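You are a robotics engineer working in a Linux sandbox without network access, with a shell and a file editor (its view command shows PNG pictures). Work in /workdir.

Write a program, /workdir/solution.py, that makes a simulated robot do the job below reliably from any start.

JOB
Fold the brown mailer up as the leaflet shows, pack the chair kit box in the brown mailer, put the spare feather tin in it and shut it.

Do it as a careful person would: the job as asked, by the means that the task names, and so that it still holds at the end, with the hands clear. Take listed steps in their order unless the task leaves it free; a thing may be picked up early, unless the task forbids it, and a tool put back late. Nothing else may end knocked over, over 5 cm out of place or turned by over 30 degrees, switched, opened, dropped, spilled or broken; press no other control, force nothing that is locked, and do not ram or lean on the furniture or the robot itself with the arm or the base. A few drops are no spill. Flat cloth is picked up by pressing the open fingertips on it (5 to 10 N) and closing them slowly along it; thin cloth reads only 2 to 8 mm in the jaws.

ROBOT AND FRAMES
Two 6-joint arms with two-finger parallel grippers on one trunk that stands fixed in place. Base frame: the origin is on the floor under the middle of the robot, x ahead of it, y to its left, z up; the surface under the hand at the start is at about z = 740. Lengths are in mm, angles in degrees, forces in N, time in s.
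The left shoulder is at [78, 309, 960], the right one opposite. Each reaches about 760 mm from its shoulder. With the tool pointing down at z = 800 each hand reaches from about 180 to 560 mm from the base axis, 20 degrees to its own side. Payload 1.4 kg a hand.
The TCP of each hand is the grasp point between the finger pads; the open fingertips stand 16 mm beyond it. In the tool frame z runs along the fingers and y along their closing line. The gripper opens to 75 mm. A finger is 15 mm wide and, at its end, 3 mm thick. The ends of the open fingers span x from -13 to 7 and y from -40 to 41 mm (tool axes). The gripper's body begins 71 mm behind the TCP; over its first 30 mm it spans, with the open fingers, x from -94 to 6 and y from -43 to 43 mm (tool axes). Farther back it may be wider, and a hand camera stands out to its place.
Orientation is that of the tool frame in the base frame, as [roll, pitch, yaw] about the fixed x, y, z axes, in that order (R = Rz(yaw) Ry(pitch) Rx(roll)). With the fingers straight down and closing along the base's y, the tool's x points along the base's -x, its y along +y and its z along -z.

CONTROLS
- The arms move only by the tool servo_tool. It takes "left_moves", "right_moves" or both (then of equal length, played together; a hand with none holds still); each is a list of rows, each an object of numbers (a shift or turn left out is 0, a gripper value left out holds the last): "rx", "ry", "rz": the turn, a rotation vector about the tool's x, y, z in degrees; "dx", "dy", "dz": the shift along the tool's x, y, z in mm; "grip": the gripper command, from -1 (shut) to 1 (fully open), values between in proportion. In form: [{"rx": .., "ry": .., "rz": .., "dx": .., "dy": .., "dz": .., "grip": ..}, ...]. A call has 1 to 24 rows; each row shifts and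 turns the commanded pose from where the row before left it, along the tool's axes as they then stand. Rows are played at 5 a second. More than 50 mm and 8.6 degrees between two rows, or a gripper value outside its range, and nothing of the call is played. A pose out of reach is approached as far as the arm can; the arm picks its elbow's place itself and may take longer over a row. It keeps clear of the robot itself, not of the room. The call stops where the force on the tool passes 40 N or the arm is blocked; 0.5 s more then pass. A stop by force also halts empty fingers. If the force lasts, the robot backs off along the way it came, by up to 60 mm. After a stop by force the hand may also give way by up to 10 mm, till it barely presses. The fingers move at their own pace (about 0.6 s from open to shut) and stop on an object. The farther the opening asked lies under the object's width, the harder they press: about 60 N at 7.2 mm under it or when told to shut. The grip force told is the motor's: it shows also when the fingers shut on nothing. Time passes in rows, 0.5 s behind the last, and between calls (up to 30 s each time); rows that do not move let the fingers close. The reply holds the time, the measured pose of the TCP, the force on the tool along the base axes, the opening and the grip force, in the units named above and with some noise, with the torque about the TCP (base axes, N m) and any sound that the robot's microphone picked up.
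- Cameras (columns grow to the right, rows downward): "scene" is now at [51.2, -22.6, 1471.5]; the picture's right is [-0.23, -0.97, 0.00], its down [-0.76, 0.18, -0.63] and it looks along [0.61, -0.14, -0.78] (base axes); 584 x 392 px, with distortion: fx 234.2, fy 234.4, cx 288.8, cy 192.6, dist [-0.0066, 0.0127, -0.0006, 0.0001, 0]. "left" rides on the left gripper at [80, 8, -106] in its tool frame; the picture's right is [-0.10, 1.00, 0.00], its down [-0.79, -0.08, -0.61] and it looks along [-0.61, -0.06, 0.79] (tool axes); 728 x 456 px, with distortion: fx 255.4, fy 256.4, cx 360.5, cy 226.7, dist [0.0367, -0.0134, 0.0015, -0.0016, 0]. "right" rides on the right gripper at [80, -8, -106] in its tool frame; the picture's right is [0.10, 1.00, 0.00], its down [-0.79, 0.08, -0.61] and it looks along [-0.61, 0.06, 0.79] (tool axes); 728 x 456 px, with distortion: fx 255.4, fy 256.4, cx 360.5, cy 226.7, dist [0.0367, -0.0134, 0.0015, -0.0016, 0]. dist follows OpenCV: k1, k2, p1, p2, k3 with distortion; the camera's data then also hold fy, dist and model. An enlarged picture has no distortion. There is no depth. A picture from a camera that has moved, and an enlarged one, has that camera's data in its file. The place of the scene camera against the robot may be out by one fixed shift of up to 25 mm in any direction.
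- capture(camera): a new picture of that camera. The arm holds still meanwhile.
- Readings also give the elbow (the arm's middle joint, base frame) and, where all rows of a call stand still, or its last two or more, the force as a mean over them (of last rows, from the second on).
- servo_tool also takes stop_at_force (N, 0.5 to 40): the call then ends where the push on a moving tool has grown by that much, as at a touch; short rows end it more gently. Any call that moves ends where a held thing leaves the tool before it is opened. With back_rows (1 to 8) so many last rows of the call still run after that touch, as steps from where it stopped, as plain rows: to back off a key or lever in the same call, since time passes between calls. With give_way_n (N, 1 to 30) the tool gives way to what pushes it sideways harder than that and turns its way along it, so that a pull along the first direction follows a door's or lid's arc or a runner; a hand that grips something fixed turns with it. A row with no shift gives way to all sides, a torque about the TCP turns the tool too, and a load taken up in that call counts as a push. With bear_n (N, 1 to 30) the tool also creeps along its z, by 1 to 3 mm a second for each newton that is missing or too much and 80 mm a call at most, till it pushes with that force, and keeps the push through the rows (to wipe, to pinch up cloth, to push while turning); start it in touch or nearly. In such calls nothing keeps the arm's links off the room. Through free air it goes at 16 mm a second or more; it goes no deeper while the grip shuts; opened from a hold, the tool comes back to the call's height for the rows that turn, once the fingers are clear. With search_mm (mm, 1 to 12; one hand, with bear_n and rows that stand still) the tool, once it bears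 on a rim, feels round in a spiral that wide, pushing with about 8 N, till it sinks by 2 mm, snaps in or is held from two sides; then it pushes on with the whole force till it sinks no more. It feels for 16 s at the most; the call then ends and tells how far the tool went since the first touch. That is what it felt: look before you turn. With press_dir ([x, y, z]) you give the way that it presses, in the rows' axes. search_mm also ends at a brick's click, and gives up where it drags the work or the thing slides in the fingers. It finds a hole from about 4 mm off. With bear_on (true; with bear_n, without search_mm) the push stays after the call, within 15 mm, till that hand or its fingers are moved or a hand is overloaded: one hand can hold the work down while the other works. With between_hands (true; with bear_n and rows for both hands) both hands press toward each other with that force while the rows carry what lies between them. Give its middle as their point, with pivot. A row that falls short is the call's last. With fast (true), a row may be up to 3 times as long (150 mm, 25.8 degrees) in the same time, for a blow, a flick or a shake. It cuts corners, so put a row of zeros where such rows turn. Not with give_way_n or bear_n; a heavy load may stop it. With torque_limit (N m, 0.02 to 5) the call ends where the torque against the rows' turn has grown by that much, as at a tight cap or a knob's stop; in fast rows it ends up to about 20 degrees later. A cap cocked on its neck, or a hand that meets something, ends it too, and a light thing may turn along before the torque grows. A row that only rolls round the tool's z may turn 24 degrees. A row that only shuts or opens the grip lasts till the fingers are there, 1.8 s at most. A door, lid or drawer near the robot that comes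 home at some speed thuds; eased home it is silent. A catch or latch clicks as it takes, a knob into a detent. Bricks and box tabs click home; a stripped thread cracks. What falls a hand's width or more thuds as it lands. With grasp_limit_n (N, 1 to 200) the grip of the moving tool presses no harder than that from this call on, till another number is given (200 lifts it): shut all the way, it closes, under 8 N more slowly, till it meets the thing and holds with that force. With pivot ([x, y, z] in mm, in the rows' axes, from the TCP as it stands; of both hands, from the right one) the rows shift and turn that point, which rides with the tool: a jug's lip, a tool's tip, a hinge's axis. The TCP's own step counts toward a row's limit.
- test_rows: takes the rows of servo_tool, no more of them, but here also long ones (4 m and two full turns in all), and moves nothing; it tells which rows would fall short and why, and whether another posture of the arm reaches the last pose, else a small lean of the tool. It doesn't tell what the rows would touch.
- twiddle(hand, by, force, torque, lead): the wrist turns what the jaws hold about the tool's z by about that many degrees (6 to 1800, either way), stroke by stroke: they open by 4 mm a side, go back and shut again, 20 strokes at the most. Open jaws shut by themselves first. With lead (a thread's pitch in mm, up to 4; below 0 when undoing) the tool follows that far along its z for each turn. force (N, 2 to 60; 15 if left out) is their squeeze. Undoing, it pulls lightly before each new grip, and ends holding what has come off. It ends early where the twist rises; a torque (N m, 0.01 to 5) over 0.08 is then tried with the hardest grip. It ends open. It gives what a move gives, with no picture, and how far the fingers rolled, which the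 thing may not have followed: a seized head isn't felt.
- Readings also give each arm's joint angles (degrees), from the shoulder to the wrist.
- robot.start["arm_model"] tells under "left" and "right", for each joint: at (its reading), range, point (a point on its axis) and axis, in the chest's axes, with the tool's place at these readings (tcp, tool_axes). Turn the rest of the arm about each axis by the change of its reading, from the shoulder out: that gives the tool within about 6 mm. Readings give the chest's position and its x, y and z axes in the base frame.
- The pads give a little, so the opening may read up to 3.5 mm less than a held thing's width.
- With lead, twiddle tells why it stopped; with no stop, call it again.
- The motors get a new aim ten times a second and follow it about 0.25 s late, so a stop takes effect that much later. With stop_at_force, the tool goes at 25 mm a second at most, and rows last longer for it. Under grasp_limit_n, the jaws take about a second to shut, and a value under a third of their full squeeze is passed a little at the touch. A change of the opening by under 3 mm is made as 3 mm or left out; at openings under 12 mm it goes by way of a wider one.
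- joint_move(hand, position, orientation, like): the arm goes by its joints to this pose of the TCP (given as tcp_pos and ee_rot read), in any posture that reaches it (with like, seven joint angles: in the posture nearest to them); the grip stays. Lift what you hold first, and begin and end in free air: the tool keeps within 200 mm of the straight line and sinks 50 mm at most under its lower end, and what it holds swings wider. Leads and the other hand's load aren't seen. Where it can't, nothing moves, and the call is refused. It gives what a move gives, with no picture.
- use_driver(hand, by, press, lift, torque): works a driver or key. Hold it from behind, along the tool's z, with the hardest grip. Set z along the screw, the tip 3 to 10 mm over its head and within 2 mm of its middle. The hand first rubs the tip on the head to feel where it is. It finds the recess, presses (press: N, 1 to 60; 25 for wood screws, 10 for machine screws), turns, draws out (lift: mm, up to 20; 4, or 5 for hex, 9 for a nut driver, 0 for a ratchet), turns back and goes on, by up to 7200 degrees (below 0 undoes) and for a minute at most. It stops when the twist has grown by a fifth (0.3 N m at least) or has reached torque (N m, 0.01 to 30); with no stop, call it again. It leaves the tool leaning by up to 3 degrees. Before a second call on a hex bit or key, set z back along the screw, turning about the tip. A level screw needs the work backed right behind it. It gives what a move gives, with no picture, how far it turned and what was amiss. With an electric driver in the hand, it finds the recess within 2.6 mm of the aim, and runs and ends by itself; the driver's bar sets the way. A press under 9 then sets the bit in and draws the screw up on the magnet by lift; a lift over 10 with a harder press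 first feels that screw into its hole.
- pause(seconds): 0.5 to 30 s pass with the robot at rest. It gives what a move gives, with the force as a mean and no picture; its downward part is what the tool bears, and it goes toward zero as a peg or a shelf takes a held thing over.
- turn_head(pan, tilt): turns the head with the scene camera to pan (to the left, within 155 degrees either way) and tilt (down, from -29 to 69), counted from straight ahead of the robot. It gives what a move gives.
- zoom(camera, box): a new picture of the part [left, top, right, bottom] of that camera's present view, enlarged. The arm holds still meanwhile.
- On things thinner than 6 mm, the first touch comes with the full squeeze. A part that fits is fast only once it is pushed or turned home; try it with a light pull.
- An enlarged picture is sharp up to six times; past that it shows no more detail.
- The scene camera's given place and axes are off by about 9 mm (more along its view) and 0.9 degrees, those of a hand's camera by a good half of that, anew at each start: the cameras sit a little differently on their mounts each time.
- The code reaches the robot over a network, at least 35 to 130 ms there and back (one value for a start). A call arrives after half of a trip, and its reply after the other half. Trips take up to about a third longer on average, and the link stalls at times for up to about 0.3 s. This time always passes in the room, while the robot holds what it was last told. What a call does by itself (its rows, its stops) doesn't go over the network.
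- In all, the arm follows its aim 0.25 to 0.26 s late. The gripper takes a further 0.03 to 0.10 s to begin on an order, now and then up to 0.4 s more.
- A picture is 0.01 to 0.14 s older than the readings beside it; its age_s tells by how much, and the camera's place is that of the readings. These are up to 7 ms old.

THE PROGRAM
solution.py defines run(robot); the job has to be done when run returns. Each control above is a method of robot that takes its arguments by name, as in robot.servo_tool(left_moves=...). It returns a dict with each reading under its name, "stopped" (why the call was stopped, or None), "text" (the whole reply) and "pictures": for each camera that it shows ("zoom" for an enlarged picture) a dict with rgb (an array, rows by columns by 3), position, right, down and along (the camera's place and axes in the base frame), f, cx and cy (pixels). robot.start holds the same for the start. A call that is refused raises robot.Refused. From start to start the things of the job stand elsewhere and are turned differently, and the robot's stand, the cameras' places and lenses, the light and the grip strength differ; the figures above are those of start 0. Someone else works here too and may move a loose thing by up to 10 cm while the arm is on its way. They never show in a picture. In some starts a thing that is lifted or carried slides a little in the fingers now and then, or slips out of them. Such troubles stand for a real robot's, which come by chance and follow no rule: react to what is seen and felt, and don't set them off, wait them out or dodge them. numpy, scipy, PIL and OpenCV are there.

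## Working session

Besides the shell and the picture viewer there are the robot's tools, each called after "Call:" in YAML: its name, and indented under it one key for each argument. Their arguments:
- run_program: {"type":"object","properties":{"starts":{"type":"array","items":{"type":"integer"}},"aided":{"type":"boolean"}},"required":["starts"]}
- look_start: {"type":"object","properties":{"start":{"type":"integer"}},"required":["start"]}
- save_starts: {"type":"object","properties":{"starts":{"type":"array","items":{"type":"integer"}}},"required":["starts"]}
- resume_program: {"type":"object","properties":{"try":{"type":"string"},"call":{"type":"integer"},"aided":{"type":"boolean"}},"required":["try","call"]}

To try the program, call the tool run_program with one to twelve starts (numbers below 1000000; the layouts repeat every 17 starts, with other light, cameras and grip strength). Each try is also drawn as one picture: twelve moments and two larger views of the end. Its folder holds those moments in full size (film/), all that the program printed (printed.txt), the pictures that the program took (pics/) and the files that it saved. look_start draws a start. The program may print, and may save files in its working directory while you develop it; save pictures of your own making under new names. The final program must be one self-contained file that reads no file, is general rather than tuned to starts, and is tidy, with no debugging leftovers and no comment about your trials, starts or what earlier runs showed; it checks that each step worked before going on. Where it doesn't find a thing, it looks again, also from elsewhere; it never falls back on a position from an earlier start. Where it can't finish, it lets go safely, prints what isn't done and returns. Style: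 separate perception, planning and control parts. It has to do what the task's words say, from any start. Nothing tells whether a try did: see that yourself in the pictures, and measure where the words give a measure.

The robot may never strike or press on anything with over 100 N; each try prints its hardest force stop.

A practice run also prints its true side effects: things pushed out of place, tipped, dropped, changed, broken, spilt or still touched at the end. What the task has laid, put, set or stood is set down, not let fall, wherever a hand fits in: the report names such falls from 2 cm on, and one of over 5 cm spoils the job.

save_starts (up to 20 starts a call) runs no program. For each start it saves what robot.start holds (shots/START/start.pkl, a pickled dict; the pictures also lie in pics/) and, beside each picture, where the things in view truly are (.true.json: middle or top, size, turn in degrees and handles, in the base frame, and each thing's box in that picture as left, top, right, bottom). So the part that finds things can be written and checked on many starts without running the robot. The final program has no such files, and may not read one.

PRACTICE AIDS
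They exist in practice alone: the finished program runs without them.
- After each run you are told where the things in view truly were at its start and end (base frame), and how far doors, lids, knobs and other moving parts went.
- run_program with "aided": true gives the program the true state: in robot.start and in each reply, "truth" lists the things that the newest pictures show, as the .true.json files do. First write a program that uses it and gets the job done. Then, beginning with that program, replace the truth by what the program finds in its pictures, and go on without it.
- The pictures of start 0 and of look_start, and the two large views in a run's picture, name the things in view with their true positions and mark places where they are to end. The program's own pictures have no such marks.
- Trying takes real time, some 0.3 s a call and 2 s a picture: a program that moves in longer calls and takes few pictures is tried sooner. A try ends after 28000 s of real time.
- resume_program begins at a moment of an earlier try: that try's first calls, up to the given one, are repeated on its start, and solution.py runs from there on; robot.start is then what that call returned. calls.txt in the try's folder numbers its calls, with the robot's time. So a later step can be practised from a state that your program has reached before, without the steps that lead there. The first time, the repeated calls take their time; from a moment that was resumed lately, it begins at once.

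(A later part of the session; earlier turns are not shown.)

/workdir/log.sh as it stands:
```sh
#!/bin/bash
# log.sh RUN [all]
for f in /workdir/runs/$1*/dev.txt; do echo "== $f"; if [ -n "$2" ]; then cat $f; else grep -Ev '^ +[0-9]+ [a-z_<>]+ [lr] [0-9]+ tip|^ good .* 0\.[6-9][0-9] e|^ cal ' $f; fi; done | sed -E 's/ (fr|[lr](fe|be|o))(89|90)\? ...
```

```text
truly, parts that move: brown mailer back wall turns from 90 (shut) to 0 (open) degrees: -0 at the start, -0.7 to 160 on the way, 91.2 at the end; brown mailer left back ear turns from 90 (shut) to 0 (open) degrees: 0 at the start, -69.3 to 147.7 on the way, 89.5 at the end; brown mailer left outer wall turns from 90 (shut) to 0 (open) degrees: -0 at the start, -0.1 to 90.4 on the way, 89.6 at the end; brown mailer front wall turns from 90 (shut) to 0 (open) degrees: 0 at the start, 0 to 136.6 on the way, 89.2 at the end; brown mailer lid turns from 90 (shut) to 0 (open) degrees: -0 at the start, -44.1 to 91.5 on the way, 91.5 at the end; brown mailer left wall top turns from 90 (shut) to 0 (open) degrees: -0 at the start, -0.1 to 99.5 on the way, 80.7 at the end; brown mailer left lid wing turns from 90 (shut) to 0 (open) degrees: 0 at the start, 0 to 172 on the way, 100 at the end; brown mailer left front ear turns from 90 (shut) to 0 (open) degrees: -0 at the start, -2.6 to 149.6 on the way, 89.5 at the end
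0 1 2 2 2 2 2 2 3 4 5 6 7 8 9 10 11 12 13 14 15 DONE []

start 89: the program ran to its end; ended at 814 s after 320 calls; force stops 0; side effects: none; picture: runs/121_start89/film.png
truly, at the start (base frame, mm): brown mailer middle [349.0, -184.0, 741.0], turned -112.0 degrees; chair kit box middle [295.0, 55.0, 751.0], turned 150.0 degrees; brown mailer inside top [353.0, -185.0, 743.0], turned -112.0 degrees; spare feather tin middle [256.0, 201.0, 749.0], turned 142.0 degrees; brown mailer right outer wall middle [299.0, -310.0, 741.0], turned to -0.0 degrees (shut 90.0, open 0.0); brown mailer front wall middle [272.0, -153.0, 741.0], turned to 0.0 degrees (shut 90.0, open 0.0); brown mailer right front ear middle [227.0, -267.0, 741.0], turned to -0.0 degrees (shut 90.0, open 0.0); brown mailer back wall middle [428.0, -215.0, 741.0], turned to -0.0 degrees (shut 90.0, open 0.0); brown mailer right back ear middle [381.0, -328.0, 741.0], turned to 0.0 degrees (shut 90.0, open 0.0); brown mailer right wall top middle [286.0, -343.0, 741.0], turned to -0.0 degrees (shut 90.0, open 0.0); brown mailer right inner wall middle [273.0, -376.0, 741.0], turned to -0.0 degrees (shut 90.0, open 0.0); brown mailer left front ear middle [318.0, -39.0, 741.0], turned to -0.0 degrees (shut 90.0, open 0.0); brown mailer lid middle [504.0, -245.0, 741.0], turned to -0.0 degrees (shut 90.0, open 0.0); brown mailer right lid wing middle [461.0, -353.0, 741.0], turned to 0.0 degrees (shut 90.0, open 0.0); brown mailer left outer wall middle [400.0, -57.0, 741.0], turned to -0.0 degrees (shut 90.0, open 0.0); brown mailer left back ear middle [471.0, -100.0, 741.0], turned to 0.0 degrees (shut 90.0, open 0.0)
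truly, at the end (base frame, mm): brown mailer middle [355.0, -64.0, 741.0], turned -73.0 degrees; chair kit box middle [360.0, -89.0, 754.0], turned 109.0 degrees; spare feather tin middle [336.0, -13.0, 752.0], turned 123.0 degrees; brown mailer right front ear middle [357.0, -168.0, 773.0], turned to 89.5 degrees (shut 90.0, open 0.0); brown mailer right wall top middle [385.0, -159.0, 807.0], turned to 82.0 degrees (shut 90.0, open 0.0); brown mailer right outer wall middle [386.0, -163.0, 774.0], turned to 89.6 degrees (shut 90.0, open 0.0)
truly, parts that move: brown mailer right outer wall turns from 90 (shut) to 0 (open) degrees: -0 at the start, -0 to 90.4 on the way, 89.6 at the end; brown mailer front wall turns from 90 (shut) to 0 (open) degrees: 0 at the start, 0 to 135.6 on the way, 89.2 at the end; brown mailer right front ear turns from 90 (shut) to 0 (open) degrees: -0 at the start, -1.5 to 150.4 on the way, 89.5 at the end; brown mailer back wall turns from 90 (shut) to 0 (open) degrees: -0 at the start, -0.1 to 159.9 on the way, 91.2 at the end; brown mailer right back ear turns from 90 (shut) to 0 (open) degrees: 0 at the start, -68.1 to 147.7 on the way, 89.5 at the end; brown mailer right wall top turns from 90 (shut) to 0 (open) degrees: -0 at the start, -0 to 98 on the way, 82 at the end; brown mailer right inner wall turns from 90 (shut) to 0 (open) degrees: -0 at the start, -0 to 109.8 on the way, 97.3 at the end; brown mailer left front ear turns from 90 (shut) to 0 (open) degrees: -0 at the start, -1.5 to 152.5 on the way, 89.4 at the end
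0 1 2 2 2 3 4 5 6 7 8 9 10 11 12 13 14 15 DONE []

start 90: the program ran to its end; ended at 883 s after 344 calls; force stops 0; side effects: none; picture: runs/121_start90/film.png
truly, at the start (base frame, mm): brown mailer middle [333.0, -86.0, 741.0], turned -104.0 degrees; chair kit box middle [415.0, 236.0, 751.0], turned 153.0 degrees; brown mailer inside top [337.0, -87.0, 743.0], turned -104.0 degrees; spare feather tin middle [224.0, 109.0, 749.0], turned 68.0 degrees; brown mailer front wall middle [252.0, -66.0, 741.0], turned to 0.0 degrees (shut 90.0, open 0.0); brown mailer back wall middle [415.0, -107.0, 741.0], turned to -0.0 degrees (shut 90.0, open 0.0); brown mailer right outer wall middle [300.0, -218.0, 741.0], turned to -0.0 degrees (shut 90.0, open 0.0); brown mailer right front ear middle [223.0, -185.0, 741.0], turned to -0.0 degrees (shut 90.0, open 0.0); brown mailer right back ear middle [383.0, -225.0, 741.0], turned to 0.0 degrees (shut 90.0, open 0.0); brown mailer right wall top middle [291.0, -253.0, 741.0], turned to -0.0 degrees (shut 90.0, open 0.0); brown mailer left outer wall middle [366.0, 46.0, 741.0], turned to -0.0 degrees (shut 90.0, open 0.0); brown mailer left front ear middle [283.0, 53.0, 741.0], turned to -0.0 degrees (shut 90.0, open 0.0); brown mailer left back ear middle [443.0, 13.0, 741.0], turned to 0.0 degrees (shut 90.0, open 0.0); brown mailer lid middle [495.0, -127.0, 741.0], turned to -0.0 degrees (shut 90.0, open 0.0); brown mailer right inner wall middle [282.0, -287.0, 741.0], turned to -0.0 degrees (shut 90.0, open 0.0); brown mailer right lid wing middle [466.0, -239.0, 741.0], turned to 0.0 degrees (shut 90.0, open 0.0)
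truly, at the end (base frame, mm): brown mailer middle [365.0, -65.0, 741.0], turned -71.0 degrees; spare feather tin middle [346.0, -13.0, 752.0], turned 112.0 degrees; brown mailer right wall top middle [398.0, -159.0, 807.0], turned to 80.4 degrees (shut 90.0, open 0.0); mailer leaflet middle [597.0, 348.0, 873.0], turned -90.0 degrees; brown mailer right outer wall middle [399.0, -163.0, 774.0], turned to 89.6 degrees (shut 90.0, open 0.0)
truly, parts that move: brown mailer front wall turns from 90 (shut) to 0 (open) degrees: 0 at the start, 0 to 137.2 on the way, 89.2 at the end; brown mailer back wall turns from 90 (shut) to 0 (open) degrees: -0 at the start, -0.1 to 157.1 on the way, 91.2 at the end; brown mailer right outer wall turns from 90 (shut) to 0 (open) degrees: -0 at the start, -0 to 90.4 on the way, 89.6 at the end; brown mailer right front ear turns from 90 (shut) to 0 (open) degrees: -0 at the start, -4.7 to 149.7 on the way, 89.5 at the end; brown mailer right back ear turns from 90 (shut) to 0 (open) degrees: 0 at the start, -58.8 to 147.3 on the way, 89.5 at the end; brown mailer right wall top turns from 90 (shut) to 0 (open) degrees: -0 at the start, -0 to 98 on the way, 80.4 at the end; brown mailer left outer wall turns from 90 (shut) to 0 (open) degrees: -0 at the start, -0.1 to 90.4 on the way, 89.6 at the end; brown mailer left front ear turns from 90 (shut) to 0 (open) degrees: -0 at the start, -4.7 to 147.1 on the way, 89.4 at the end
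0 1 2 2 2 2 3 4 5 6 7 8 9 10 11 12 13 14 15 DONE []

start 91: the program ran to its end; ended at 925 s after 360 calls; force stops 1, the hardest at 40 N; side effects: none; picture: runs/121_start91/film.png
truly, at the start (base frame, mm): brown mailer middle [439.0, -318.0, 741.0], turned -112.0 degrees; chair kit box middle [381.0, 185.0, 751.0], turned 158.0 degrees; brown mailer inside top [442.0, -320.0, 743.0], turned -112.0 degrees; spare feather tin middle [475.0, -39.0, 749.0], turned -115.0 degrees; brown mailer right front ear middle [316.0, -401.0, 741.0], turned to -0.0 degrees (shut 90.0, open 0.0); brown mailer front wall middle [361.0, -287.0, 741.0], turned to 0.0 degrees (shut 90.0, open 0.0); brown mailer right outer wall middle [388.0, -444.0, 741.0], turned to -0.0 degrees (shut 90.0, open 0.0); brown mailer right wall top middle [374.0, -478.0, 741.0], turned to -0.0 degrees (shut 90.0, open 0.0); brown mailer right inner wall middle [361.0, -510.0, 741.0], turned to -0.0 degrees (shut 90.0, open 0.0); brown mailer right back ear middle [469.0, -463.0, 741.0], turned to 0.0 degrees (shut 90.0, open 0.0); brown mailer back wall middle [517.0, -350.0, 741.0], turned to -0.0 degrees (shut 90.0, open 0.0); brown mailer left front ear middle [408.0, -174.0, 741.0], turned to -0.0 degrees (shut 90.0, open 0.0); brown mailer left outer wall middle [489.0, -192.0, 741.0], turned to -0.0 degrees (shut 90.0, open 0.0); brown mailer right lid wing middle [549.0, -488.0, 741.0], turned to 0.0 degrees (shut 90.0, open 0.0); brown mailer left back ear middle [561.0, -235.0, 741.0], turned to 0.0 degrees (shut 90.0, open 0.0); brown mailer lid middle [593.0, -380.0, 741.0], turned to -0.0 degrees (shut 90.0, open 0.0)
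truly, at the end (base frame, mm): brown mailer middle [348.0, -49.0, 741.0], turned -73.0 degrees; brown mailer inside top [352.0, -48.0, 743.0], turned -73.0 degrees; spare feather tin middle [330.0, 4.0, 752.0], turned -129.0 degrees
truly, parts that move: brown mailer right front ear turns from 90 (shut) to 0 (open) degrees: -0 at the start, -0 to 149.7 on the way, 89.4 at the end; brown mailer front wall turns from 90 (shut) to 0 (open) degrees: 0 at the start, 0 to 131 on the way, 89.2 at the end; brown mailer right outer wall turns from 90 (shut) to 0 (open) degrees: -0 at the start, -0 to 90.4 on the way, 89.6 at the end; brown mailer right wall top turns from 90 (shut) to 0 (open) degrees: -0 at the start, -0 to 98 on the way, 83.7 at the end; brown mailer right inner wall turns from 90 (shut) to 0 (open) degrees: -0 at the start, -0.1 to 106.6 on the way, 95.6 at the end; brown mailer right back ear turns from 90 (shut) to 0 (open) degrees: 0 at the start, -70.7 to 145.1 on the way, 89.4 at the end; brown mailer back wall turns from 90 (shut) to 0 (open) degrees: -0 at the start, -0.1 to 160.4 on the way, 91.2 at the end; brown mailer left front ear turns from 90 (shut) to 0 (open) degrees: -0 at the start, -0 to 150.1 on the way, 89.5 at the end
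0 1 2 Trouble in the step "fold the front wall up": the right hand was stopped: stopped in row 5 (right hand): the force on the tool passed its limit at 40 N (the readings are from after the stop); the commanded pose is now the measured one
2 2 2 2 3 4 5 6 7 8 9 10 11 12 13 14 15 DONE []

start 92: the program ran to its end; ended at 856 s after 346 calls; force stops 0; side effects: none; picture: runs/121_start92/film.png
truly, at the start (base frame, mm): brown mailer middle [408.0, -96.0, 741.0], turned -89.0 degrees; chair kit box middle [422.0, 315.0, 751.0], turned 169.0 degrees; brown mailer inside top [412.0, -96.0, 743.0], turned -89.0 degrees; spare feather tin middle [489.0, 209.0, 749.0], turned 166.0 degrees; brown mailer front wall middle [325.0, -97.0, 741.0], turned to 0.0 degrees (shut 90.0, open 0.0); brown mailer right front ear middle [327.0, -219.0, 741.0], turned to -0.0 degrees (shut 90.0, open 0.0); brown mailer left front ear middle [325.0, 26.0, 741.0], turned to -0.0 degrees (shut 90.0, open 0.0); brown mailer right outer wall middle [410.0, -232.0, 741.0], turned to -0.0 degrees (shut 90.0, open 0.0); brown mailer back wall middle [493.0, -95.0, 741.0], turned to -0.0 degrees (shut 90.0, open 0.0); brown mailer left outer wall middle [407.0, 40.0, 741.0], turned to -0.0 degrees (shut 90.0, open 0.0); brown mailer right wall top middle [410.0, -268.0, 741.0], turned to -0.0 degrees (shut 90.0, open 0.0); brown mailer right back ear middle [492.0, -218.0, 741.0], turned to 0.0 degrees (shut 90.0, open 0.0); brown mailer left wall top middle [407.0, 76.0, 741.0], turned to -0.0 degrees (shut 90.0, open 0.0); brown mailer right inner wall middle [410.0, -303.0, 741.0], turned to -0.0 degrees (shut 90.0, open 0.0); brown mailer left back ear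 middle [490.0, 27.0, 741.0], turned to 0.0 degrees (shut 90.0, open 0.0); brown mailer left inner wall middle [406.0, 111.0, 741.0], turned to -0.0 degrees (shut 90.0, open 0.0)
truly, at the end (base frame, mm): brown mailer middle [359.0, -65.0, 741.0], turned -73.0 degrees; brown mailer inside top [363.0, -64.0, 743.0], turned -73.0 degrees; spare feather tin middle [341.0, -11.0, 752.0], turned 148.0 degrees; brown mailer right wall top middle [388.0, -161.0, 807.0], turned to 81.7 degrees (shut 90.0, open 0.0); brown mailer right outer wall middle [389.0, -164.0, 774.0], turned to 89.6 degrees (shut 90.0, open 0.0)
truly, parts that move: brown mailer front wall turns from 90 (shut) to 0 (open) degrees: 0 at the start, 0 to 131.1 on the way, 89.2 at the end; brown mailer right front ear turns from 90 (shut) to 0 (open) degrees: -0 at the start, -0 to 151.7 on the way, 89.5 at the end; brown mailer left front ear turns from 90 (shut) to 0 (open) degrees: -0 at the start, -0 to 151 on the way, 89.5 at the end; brown mailer right outer wall turns from 90 (shut) to 0 (open) degrees: -0 at the start, -0.3 to 90.4 on the way, 89.6 at the end; brown mailer back wall turns from 90 (shut) to 0 (open) degrees: -0 at the start, -0.1 to 157.3 on the way, 91.2 at the end; brown mailer left outer wall turns from 90 (shut) to 0 (open) degrees: -0 at the start, -0.1 to 90.4 on the way, 89.6 at the end; brown mailer right wall top turns from 90 (shut) to 0 (open) degrees: -0 at the start, -0.1 to 98.2 on the way, 81.7 at the end; brown mailer right back ear turns from 90 (shut) to 0 (open) degrees: 0 at the start, -59.4 to 145.7 on the way, 89.5 at the end
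0 1 2 2 2 2 2 3 4 5 6 7 8 9 10 11 12 13 14 15 DONE []

start 93: the program ran to its end; ended at 900 s after 361 calls; force stops 0; side effects: none; picture: runs/121_start93/film.png
truly, at the start (base frame, mm): brown mailer middle [416.0, -217.0, 741.0], turned -58.0 degrees; chair kit box middle [488.0, 302.0, 751.0], turned 97.0 degrees; brown mailer inside top [419.0, -215.0, 743.0], turned -58.0 degrees; spare feather tin middle [362.0, 133.0, 749.0], turned -175.0 degrees; brown mailer left front ear middle [281.0, -157.0, 741.0], turned to -0.0 degrees (shut 90.0, open 0.0); brown mailer left outer wall middle [343.0, -102.0, 741.0], turned to -0.0 degrees (shut 90.0, open 0.0); brown mailer left wall top middle [324.0, -71.0, 741.0], turned to -0.0 degrees (shut 90.0, open 0.0); brown mailer left inner wall middle [305.0, -42.0, 741.0], turned to -0.0 degrees (shut 90.0, open 0.0); brown mailer front wall middle [345.0, -261.0, 741.0], turned to 0.0 degrees (shut 90.0, open 0.0); brown mailer left back ear middle [420.0, -69.0, 741.0], turned to 0.0 degrees (shut 90.0, open 0.0); brown mailer back wall middle [487.0, -172.0, 741.0], turned to -0.0 degrees (shut 90.0, open 0.0); brown mailer left lid wing middle [495.0, -30.0, 741.0], turned to 0.0 degrees (shut 90.0, open 0.0); brown mailer right front ear middle [412.0, -364.0, 741.0], turned to -0.0 degrees (shut 90.0, open 0.0); brown mailer lid middle [557.0, -128.0, 741.0], turned to -0.0 degrees (shut 90.0, open 0.0); brown mailer right outer wall middle [489.0, -332.0, 741.0], turned to -0.0 degrees (shut 90.0, open 0.0); brown mailer right back ear middle [551.0, -276.0, 741.0], turned to 0.0 degrees (shut 90.0, open 0.0)
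truly, at the end (base frame, mm): brown mailer middle [366.0, -70.0, 741.0], turned -74.0 degrees; spare feather tin middle [349.0, -19.0, 752.0], turned 166.0 degrees; brown mailer right wall top middle [394.0, -166.0, 807.0], turned to 82.5 degrees (shut 90.0, open 0.0); brown mailer right outer wall middle [395.0, -169.0, 774.0], turned to 89.6 degrees (shut 90.0, open 0.0)
truly, parts that move: brown mailer left front ear turns from 90 (shut) to 0 (open) degrees: -0 at the start, -1.4 to 149.6 on the way, 89.5 at the end; brown mailer left outer wall turns from 90 (shut) to 0 (open) degrees: -0 at the start, -0.1 to 90.4 on the way, 89.6 at the end; brown mailer left wall top turns from 90 (shut) to 0 (open) degrees: -0 at the start, -0 to 99.4 on the way, 80.6 at the end; brown mailer left inner wall turns from 90 (shut) to 0 (open) degrees: -0 at the start, -0 to 110.5 on the way, 98.7 at the end; brown mailer front wall turns from 90 (shut) to 0 (open) degrees: 0 at the start, 0 to 130.9 on the way, 89.2 at the end; brown mailer left back ear turns from 90 (shut) to 0 (open) degrees: 0 at the start, -68.4 to 148.2 on the way, 89.5 at the end; brown mailer back wall turns from 90 (shut) to 0 (open) degrees: -0 at the start, -0.5 to 160 on the way, 91.2 at the end; brown mailer left lid wing turns from 90 (shut) to 0 (open) degrees: 0 at the start, 0 to 172 on the way, 99.9 at the end
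0 1 2 2 2 2 2 3 4 5 6 7 8 9 10 11 12 13 14 15 DONE []

start 94: the program ran to its end; ended at 1110 s after 437 calls; force stops 1, the hardest at 40 N; side effects: none; picture: runs/121_start94/film.png
truly, at the start (base frame, mm): brown mailer middle [445.0, -173.0, 741.0], turned -97.0 degrees; chair kit box middle [432.0, 157.0, 751.0], turned 117.0 degrees; brown mailer inside top [449.0, -173.0, 743.0], turned -97.0 degrees; spare feather tin middle [301.0, 21.0, 749.0], turned 55.0 degrees; brown mailer right front ear middle [348.0, -284.0, 741.0], turned to -0.0 degrees (shut 90.0, open 0.0); brown mailer front wall middle [362.0, -162.0, 741.0], turned to 0.0 degrees (shut 90.0, open 0.0); brown mailer right outer wall middle [428.0, -308.0, 741.0], turned to -0.0 degrees (shut 90.0, open 0.0); brown mailer right wall top middle [423.0, -343.0, 741.0], turned to -0.0 degrees (shut 90.0, open 0.0); brown mailer right inner wall middle [419.0, -378.0, 741.0], turned to -0.0 degrees (shut 90.0, open 0.0); brown mailer left front ear middle [379.0, -41.0, 741.0], turned to -0.0 degrees (shut 90.0, open 0.0); brown mailer right back ear middle [511.0, -305.0, 741.0], turned to 0.0 degrees (shut 90.0, open 0.0); brown mailer back wall middle [529.0, -184.0, 741.0], turned to -0.0 degrees (shut 90.0, open 0.0); brown mailer left outer wall middle [463.0, -38.0, 741.0], turned to -0.0 degrees (shut 90.0, open 0.0); brown mailer left wall top middle [467.0, -2.0, 741.0], turned to -0.0 degrees (shut 90.0, open 0.0); brown mailer left back ear middle [543.0, -62.0, 741.0], turned to 0.0 degrees (shut 90.0, open 0.0); brown mailer right lid wing middle [595.0, -309.0, 741.0], turned to 0.0 degrees (shut 90.0, open 0.0)
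truly, at the end (base frame, mm): brown mailer middle [352.0, -69.0, 741.0], turned -73.0 degrees; spare feather tin middle [332.0, -18.0, 752.0], turned 39.0 degrees; brown mailer right wall top middle [381.0, -165.0, 807.0], turned to 80.5 degrees (shut 90.0, open 0.0)
truly, parts that move: brown mailer right front ear turns from 90 (shut) to 0 (open) degrees: -0 at the start, -0.1 to 150.3 on the way, 89.5 at the end; brown mailer front wall turns from 90 (shut) to 0 (open) degrees: 0 at the start, -0.1 to 132.9 on the way, 89.2 at the end; brown mailer right outer wall turns from 90 (shut) to 0 (open) degrees: -0 at the start, -0 to 90.4 on the way, 89.6 at the end; brown mailer right wall top turns from 90 (shut) to 0 (open) degrees: -0 at the start, -0.1 to 98.1 on the way, 80.5 at the end; brown mailer right inner wall turns from 90 (shut) to 0 (open) degrees: -0 at the start, -0.1 to 109.9 on the way, 98.8 at the end; brown mailer left front ear turns from 90 (shut) to 0 (open) degrees: -0 at the start, -0 to 156 on the way, 89.5 at the end; brown mailer right back ear turns from 90 (shut) to 0 (open) degrees: 0 at the start, -70.2 to 151.6 on the way, 89.5 at the end; brown mailer back wall turns from 90 (shut) to 0 (open) degrees: -0 at the start, -0.3 to 160.3 on the way, 91.2 at the end
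0 1 2 2 2 2 2 2 2 2 2 Trouble in the step "fold the front wall up": the right hand was stopped: stopped in row 15 (right hand): the force on the tool passed its limit at 40 N (the readings are from after the stop); the commanded pose is now the measured one
2 3 4 5 6 7 8 9 10 11 12 13 14 15 DONE []

start 95: the program ran to its end; ended at 911 s after 365 calls; force stops 0; side effects: none; picture: runs/121_start95/film.png
truly, at the start (base frame, mm): brown mailer middle [395.0, -289.0, 741.0], turned -76.0 degrees; chair kit box middle [488.0, 100.0, 751.0], turned 144.0 degrees; brown mailer inside top [399.0, -288.0, 743.0], turned -76.0 degrees; spare feather tin middle [385.0, 109.0, 749.0], turned 115.0 degrees; brown mailer front wall middle [314.0, -310.0, 741.0], turned to 0.0 degrees (shut 90.0, open 0.0); brown mailer right front ear middle [345.0, -429.0, 741.0], turned to -0.0 degrees (shut 90.0, open 0.0); brown mailer right outer wall middle [429.0, -421.0, 741.0], turned to -0.0 degrees (shut 90.0, open 0.0); brown mailer right wall top middle [438.0, -456.0, 741.0], turned to -0.0 degrees (shut 90.0, open 0.0); brown mailer back wall middle [476.0, -269.0, 741.0], turned to -0.0 degrees (shut 90.0, open 0.0); brown mailer left front ear middle [285.0, -191.0, 741.0], turned to -0.0 degrees (shut 90.0, open 0.0); brown mailer right back ear middle [505.0, -388.0, 741.0], turned to 0.0 degrees (shut 90.0, open 0.0); brown mailer right inner wall middle [446.0, -490.0, 741.0], turned to -0.0 degrees (shut 90.0, open 0.0); brown mailer left outer wall middle [361.0, -158.0, 741.0], turned to -0.0 degrees (shut 90.0, open 0.0); brown mailer left back ear middle [444.0, -150.0, 741.0], turned to 0.0 degrees (shut 90.0, open 0.0); brown mailer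 left wall top middle [352.0, -123.0, 741.0], turned to -0.0 degrees (shut 90.0, open 0.0); brown mailer lid middle [556.0, -248.0, 741.0], turned to -0.0 degrees (shut 90.0, open 0.0)
truly, at the end (base frame, mm): brown mailer middle [356.0, -49.0, 741.0], turned -72.0 degrees; spare feather tin middle [337.0, 2.0, 752.0], turned 99.0 degrees; brown mailer right wall top middle [387.0, -145.0, 807.0], turned to 81.2 degrees (shut 90.0, open 0.0)
truly, parts that move: brown mailer front wall turns from 90 (shut) to 0 (open) degrees: 0 at the start, 0 to 131.9 on the way, 89.2 at the end; brown mailer right front ear turns from 90 (shut) to 0 (open) degrees: -0 at the start, -0.1 to 152.5 on the way, 89.5 at the end; brown mailer right outer wall turns from 90 (shut) to 0 (open) degrees: -0 at the start, -0 to 90.4 on the way, 89.6 at the end; brown mailer right wall top turns from 90 (shut) to 0 (open) degrees: -0 at the start, -0.1 to 98.2 on the way, 81.2 at the end; brown mailer back wall turns from 90 (shut) to 0 (open) degrees: -0 at the start, -0.1 to 157.8 on the way, 91.2 at the end; brown mailer left front ear turns from 90 (shut) to 0 (open) degrees: -0 at the start, -0 to 149.1 on the way, 89.5 at the end; brown mailer right back ear turns from 90 (shut) to 0 (open) degrees: 0 at the start, -61.2 to 148.3 on the way, 89.5 at the end; brown mailer right inner wall turns from 90 (shut) to 0 (open) degrees: -0 at the start, -0.1 to 109.8 on the way, 98 at the end
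0 1 2 2 2 2 2 3 4 5 6 7 8 9 10 11 12 13 14 15 DONE []

start 96: the program ran to its end; ended at 221 s after 148 calls; force stops 0; side effects: none; picture: runs/121_start96/film.png
truly, at the start (base frame, mm): brown mailer middle [262.0, -311.0, 741.0], turned -87.0 degrees; chair kit box middle [356.0, 214.0, 751.0], turned 178.0 degrees; brown mailer inside top [266.0, -310.0, 743.0], turned -87.0 degrees; spare feather tin middle [349.0, -27.0, 749.0], turned 124.0 degrees; brown mailer right back ear middle [350.0, -429.0, 741.0], turned to 0.0 degrees (shut 90.0, open 0.0); brown mailer back wall middle [346.0, -307.0, 741.0], turned to -0.0 degrees (shut 90.0, open 0.0); brown mailer right outer wall middle [269.0, -446.0, 741.0], turned to -0.0 degrees (shut 90.0, open 0.0); brown mailer left inner wall middle [252.0, -104.0, 741.0], turned to -0.0 degrees (shut 90.0, open 0.0); brown mailer right wall top middle [270.0, -482.0, 741.0], turned to -0.0 degrees (shut 90.0, open 0.0); brown mailer right lid wing middle [434.0, -418.0, 741.0], turned to 0.0 degrees (shut 90.0, open 0.0); brown mailer left wall top middle [254.0, -139.0, 741.0], turned to -0.0 degrees (shut 90.0, open 0.0); brown mailer lid middle [428.0, -303.0, 741.0], turned to -0.0 degrees (shut 90.0, open 0.0); brown mailer right front ear middle [185.0, -437.0, 741.0], turned to -0.0 degrees (shut 90.0, open 0.0); brown mailer right inner wall middle [272.0, -517.0, 741.0], turned to -0.0 degrees (shut 90.0, open 0.0); brown mailer front wall middle [178.0, -315.0, 741.0], turned to 0.0 degrees (shut 90.0, open 0.0); brown mailer left outer wall middle [256.0, -175.0, 741.0], turned to -0.0 degrees (shut 90.0, open 0.0)
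truly, at the end (base frame, mm): brown mailer middle [277.0, -356.0, 742.0], turned -86.0 degrees; chair kit box middle [356.0, 214.0, 751.0], turned 178.0 degrees; brown mailer inside top [281.0, -356.0, 743.0], turned -86.0 degrees; spare feather tin middle [349.0, -27.0, 749.0], turned 124.0 degrees; brown mailer right front ear middle [202.0, -483.0, 742.0], turned to 0.0 degrees (shut 90.0, open 0.0); brown mailer front wall middle [193.0, -361.0, 742.0], turned to 0.0 degrees (shut 90.0, open 0.0); brown mailer right outer wall middle [285.0, -492.0, 742.0], turned to 0.0 degrees (shut 90.0, open 0.0); brown mailer right wall top middle [287.0, -527.0, 742.0], turned to 0.0 degrees (shut 90.0, open 0.0); brown mailer right inner wall middle [289.0, -562.0, 742.0], turned to 0.0 degrees (shut 90.0, open 0.0); brown mailer right back ear middle [367.0, -473.0, 742.0], turned to 0.1 degrees (shut 90.0, open 0.0); brown mailer back wall middle [361.0, -351.0, 742.0], turned to 0.0 degrees (shut 90.0, open 0.0); brown mailer left front ear middle [187.0, -239.0, 742.0], turned to 0.0 degrees (shut 90.0, open 0.0); brown mailer left outer wall middle [268.0, -220.0, 742.0], turned to -0.0 degrees (shut 90.0, open 0.0); brown mailer right lid wing middle [450.0, -461.0, 742.0], turned to 0.0 degrees (shut 90.0, open 0.0); brown mailer lid middle [443.0, -345.0, 742.0], turned to -0.0 degrees (shut 90.0, open 0.0); brown mailer left back ear middle [351.0, -228.0, 742.0], turned to 0.0 degrees (shut 90.0, open 0.0)
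truly, parts that move: brown mailer right back ear turns from 90 (shut) to 0 (open) degrees: 0 at the start, 0 to 0.1 on the way, 0.1 at the end; brown mailer back wall turns from 90 (shut) to 0 (open) degrees: -0 at the start, -0 to -0 on the way, 0 at the end; brown mailer right outer wall turns from 90 (shut) to 0 (open) degrees: -0 at the start, -0 to -0 on the way, 0 at the end; brown mailer left inner wall turns from 90 (shut) to 0 (open) degrees: -0 at the start, -0 to -0 on the way, -0 at the end; brown mailer right wall top turns from 90 (shut) to 0 (open) degrees: -0 at the start, -0 to -0 on the way, 0 at the end; brown mailer right lid wing turns from 90 (shut) to 0 (open) degrees: 0 at the start, 0 to 0 on the way, 0 at the end; brown mailer left wall top turns from 90 (shut) to 0 (open) degrees: -0 at the start, -0 to -0 on the way, 0 at the end; brown mailer lid turns from 90 (shut) to 0 (open) degrees: -0 at the start, -0 to -0 on the way, -0 at the end
0 1 2 Trouble in the step "fold the front wall up": the right hand fell short
2 Trouble in the step "fold the front wall up": the right hand fell short
2 Trouble in the step "fold the front wall up": the right hand fell short
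2 Trouble in the step "fold the front wall up": the right hand fell short
2 Trouble in the step "fold the front wall up": the right hand fell short
2 Trouble in the step "fold the front wall up": the right hand fell short
2 Trouble in the step "fold the front wall up": the right hand fell short
2 Trouble in the step "fold the front wall up": the right hand fell short
2 Trouble in the step "fold the front wall up": the right hand fell short
2 GAVE UP trouble the right hand fell short
```

```bash
cd /workdir; ls; cat brief.sh; cat s.sh; ./brief.sh 121 | tail -60
```

```text
brief.sh
build.sh
fw.sh
log.sh
pics
runs
s.sh
shots
solution.py
src
start0
work
#!/bin/bash
# brief.sh RUN : steps, troubles, stops
for f in /workdir/runs/$1*/dev.txt; do echo "== $f"; python - $f <<'P'
import sys,re
out=[];last=''
for l in open(sys.argv[1]):
    l=l.strip()
    if l.startswith('STEP'): w=l.split();out.append('[%s@%s]'%(w[1],w[w.index('call')+1]))
    elif l.startswith('look'):
        last=l;e=re.search(r'e\[(.*?)\]',l);bad=[m for m in re.findall(r'([a-z]+)(-?\d+)\((-?\d+)\)',l) if abs(int(m[1])-int(m[2]))>9]
        fit=max(float(x.split(':')[0]) for x in l.split()[2].split('/')) if ':' in l.split()[2] else 0
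        if bad or fit<.36 or e and max(abs(float(x)) for x in e.group(1).split())>3.5: out.append('{%s %.2f %s %s}'%(l.split()[1],fit,e.group(0) if e else '',' '.join('%s%s(%s)'%m for m in bad)))
    elif l.startswith('TROUBLE'): out.append('\n  '+re.sub(r'\(the readings.*one','',l)[:230]+'\n ')
    elif l.startswith('>>'): out.append('click' if 'click' in l else 'slip@'+l.split()[1] if 'left the tool' in l else '' if 'stopped' in l or 'reach' in l else l[:80])
    elif l.startswith('set_aside'): out.append('aside-'+l.split()[-1])
    elif l.startswith('carry'): out.append('C')
    elif l.startswith(('END','GAVE','survey','Trace','File')) or 'Error' in l: out.append('\n'+re.sub(r'array|\(|\)|\'','',l)[:170]+'\n')
print(re.sub(r'\n\s*\n','\n',' '.join(out)).strip())
P
done
s () 
{ 
    ./log.sh $1 all | awk -v a=$2 -v b=$3 '{n=0; for(i=1;i<=NF;i++) if($i ~ /^[0-9]+$/){n=$i+0;break}} ($1=="STEP"){n=$(NF-3)+0} n>=a && n<=b'
}
== /workdir/runs/121_start88/dev.txt
survey [283.9 -170.5 4.4] leaflet [488 278 -3] table [170 -565] {kit: [279 , 299.5, -81 ], tin: [292.5, 137 , 0 ]}
 [0@8] [1@36] [2@62] aside-tin [2@103] [2@127] [2@145] [2@163] [2@169] [3@178] C [4@211] [5@224] C [6@232] C click slip@247 [7@257] C [8@277] C [9@286] C slip@296 click [10@306] [11@315] C [12@337] [13@350] C  [14@363] [15@382] slip@392 
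END 400 1029.2 real 1280 [357 -66 18] e[-0.5 -1.2 0.2] fr90? ba91? li84? tu88? lfe90? lbe90? lo90? lt82? li97? lw90? rfe90 rbe90? ro90? rt8285 ri97? rw90?
== /workdir/runs/121_start89/dev.txt
survey [357 -164.4 -21.7] leaflet [494 258 5] table [165 -585] {kit: [302.5, 73.5, -30 ], tin: [263., 218., 0]}
 [0@8] [1@36] [2@63] [2@81] [2@87] [3@96] aside-kit C [4@140] [5@153] [6@159] slip@173 click [7@187] C [8@207] C [9@215] C click [10@232] [11@241] C [12@261] [13@274] C [14@287] [15@305] 
END 320 813.8 real 1053 [354 -69 18] e[-1.1 -1.2 0.2] fr90? ba91? li87? tu88? lfe90? lbe90? lo90? lt82? li97? lw90? rfe90 rbe90? ro90 rt82 ri97? rw90?
== /workdir/runs/121_start90/dev.txt
survey [344.5 -96.3 -14.9] leaflet [522 340 0] table [170 -515] {kit: [430., 224., -28], tin: [238.5, 98 , 0 ]}
 [0@8] [1@35] [2@61] [2@79] {85 0.34 e[0.6 0.6 0.2] } [2@85] [2@92] [3@101] C {115 0.46 e[2.5 -2.1 0.2] fr68(79)} [4@134] [5@147] C [6@155] slip@169 click [7@179] C [8@199] aside-tin aside-tin C [9@240] C click [10@257] [11@266] C [12@286] [13@299] C [14@312] [15@329] 
END 344 882.9 real 1067 [351 -64 18] e[-0.5 1 0.1] fr90? ba92? li89? tu88? lfe90? lbe90? lo90? lt82? li97? lw90? rfe90 rbe90? ro90 rt82 ri97? rw90?
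== /workdir/runs/121_start91/dev.txt
survey [455.9 -324.1 -21.9] leaflet [606 142 4] table [270 -710] {kit: [398.5, 177.5, -22 ], tin: [491.5, -46 , 0 ]}
 [0@8] [1@35] [2@62] aside-tin aside-tin  
  TROUBLE 93 the right hand was stopped: stopped in row 5 (right hand): the force on the tool passed its limit at 40 N  ['crack_front_wall', 'grip', 'play', 'play']
  [2@99] [2@117] [2@123] [2@129] [3@138] C [4@182] [5@195] C [6@203] C click [7@225] C [8@244] C [9@252] click [10@267] [11@276] C [12@297] [13@310] C [14@323] [15@341] C slip@353 
END 360 925.2 real 1189 [350 -50 17] e[0.1 -0.9 -0.1] fr90 ba91 li86 tu88 lfe90 lbe90 lo90 lt82 li97 lw90 rfe90 rbe90 ro90 rt82 ri97 rw90
== /workdir/runs/121_start92/dev.txt
survey [406.6 -105.2 0.3] leaflet [600 322 -1] table [250 -515] {kit: [422.5, 304.5, -11 ], tin: [488 , 198.5, 0 ]}
 [0@8] [1@37] [2@65] [2@83] [2@101] [2@108] [2@115] [3@124] C [4@157] [5@170] [6@176] C slip@192 slip@193 slip@194 click [7@210] C [8@230] [9@236] slip@244 click [10@254] [11@263] C [12@285] [13@298] C [14@311] [15@329] slip@339 
END 346 856.3 real 1033 [359 -69 17] e[-0.3 -0.1 0.5] fr90? ba92? li87? tu88? lfe90? lbe90? lo90? lt82? li97? lw90? rfe90 rbe90? ro90 rt82 ri97? rw90?
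== /workdir/runs/121_start93/dev.txt
survey [416.4 -226.5 32.5] leaflet [598 226 -1] table [255 -615] {kit: [488.5, 293 , -83 ], tin: [361.5, 122 , 0 ]}
 [0@8] [1@35] [2@62] [2@81] [2@99] [2@106] [2@113] slip@117 slip@118 [3@128] C [4@173] aside-tin [5@197] C [6@205] click [7@226] C [8@245] C [9@253] slip@261 click [10@272] [11@281] C [12@302] [13@315] C [14@328] [15@346] 
END 361 900.3 real 1048 [358 -66 16] e[1.3 -0.8 -0.1] fr90? ba91? li85? tu88? lfe90? lbe90? lo90? lt82? li97? lw90? rfe90 rbe90? ro90 rt82 ri97? rw90?
== /workdir/runs/121_start94/dev.txt
survey [436.9 -175.1 -7.8] leaflet [572 258 -1] table [245 -605] {kit: [426., 153., -63], tin: [295., 17., 0]}
 [0@8] [1@36] [2@62] aside-kit aside-tin [2@107] [2@125] [2@143] [2@161]  [2@179] [2@186] [2@192] [2@198]  
  TROUBLE 201 the right hand was stopped: stopped in row 15 (right hand): the force on the tool passed its limit at 40 N  ['roll_front_wall', 'move', 'move', 'play', 'play']
  [2@207] [3@216] C [4@250] [5@263] C [6@271] slip@284 click [7@298] C [8@318] C [9@326] C slip@336 click [10@346] [11@355] C [12@377] [13@390] C  [14@403] [15@422] 
END 437 1110.0 real 1327 [354 -69 16] e[-1.2 -0.9 0.1] fr90? ba91? li89? tu88? lfe90? lbe90? lo90? lt82? li97? lw90? rfe90 rbe90? ro90? rt82 ri97? rw90?
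== /workdir/runs/121_start95/dev.txt
survey [406.9 -271 14.1] leaflet [608 224 -1] table [265 -635] {kit: [503.5, 117 , -37 ], tin: [399 , 126.5, 0 ]}
 [0@8] [1@34] [2@60] [2@78] [2@96] [2@102] [2@108] [3@117] aside-tin C [4@171] [5@184] C [6@192] slip@206 click [7@216] aside-kit C [8@247] C [9@255] C click [10@272] [11@281] C [12@302] [13@315] C [14@328] [15@346] C slip@358 
END 365 911.2 real 1091 [345 -51 18] e[1.8 -1.3 -0.2] fr90? ba91? li84? tu88? lfe90? lbe90? lo90? lt82? li97? lw90? rfe90 rbe90? ro90? rt82 ri97? rw90?
== /workdir/runs/121_start96/dev.txt
survey [256.7 -309.5 1.6] leaflet [450 154 0] table [100 -710] {kit: [360.5, 212 , -3 ], tin: [348 , -28.5, 0 ]}
 [0@8] [1@38] [2@64]  
  TROUBLE 70 the right hand fell short ['crack_front_wall', 'approach', 'go_to', 'go', 'travel', 'play', 'play']
  [2@76]   
  TROUBLE 80 the right hand fell short ['crack_front_wall', 'move', 'move', 'play', 'play']
  [2@86]   
  TROUBLE 90 the right hand fell short ['crack_front_wall', 'move', 'move', 'play', 'play']
  [2@96]   
  TROUBLE 100 the right hand fell short ['crack_front_wall', 'move', 'move', 'play', 'play']
  [2@106]  
  TROUBLE 107 the right hand fell short ['crack_front_wall', 'approach', 'go_to', 'go', 'travel', 'play', 'play']
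  [2@113]  
  TROUBLE 114 the right hand fell short ['crack_front_wall', 'approach', 'go_to', 'go', 'travel', 'play', 'play']
  [2@120]  
  TROUBLE 121 the right hand fell short ['crack_front_wall', 'approach', 'go_to', 'go', 'travel', 'play', 'play']
  [2@127]   
  TROUBLE 131 the right hand fell short ['crack_front_wall', 'move', 'move', 'play', 'play']
  [2@137]  
  TROUBLE 138 the right hand fell short ['crack_front_wall', 'approach', 'go_to', 'go', 'travel', 'play', 'play']
  [2@144]   
  TROUBLE 148 the right hand fell short ['crack_front_wall', 'move', 'move', 'play', 'play']
GAVE UP trouble the right hand fell short
END 148 221.2 real 307 [276 -357 2] e[0.1 -0.2 -0.2]
```

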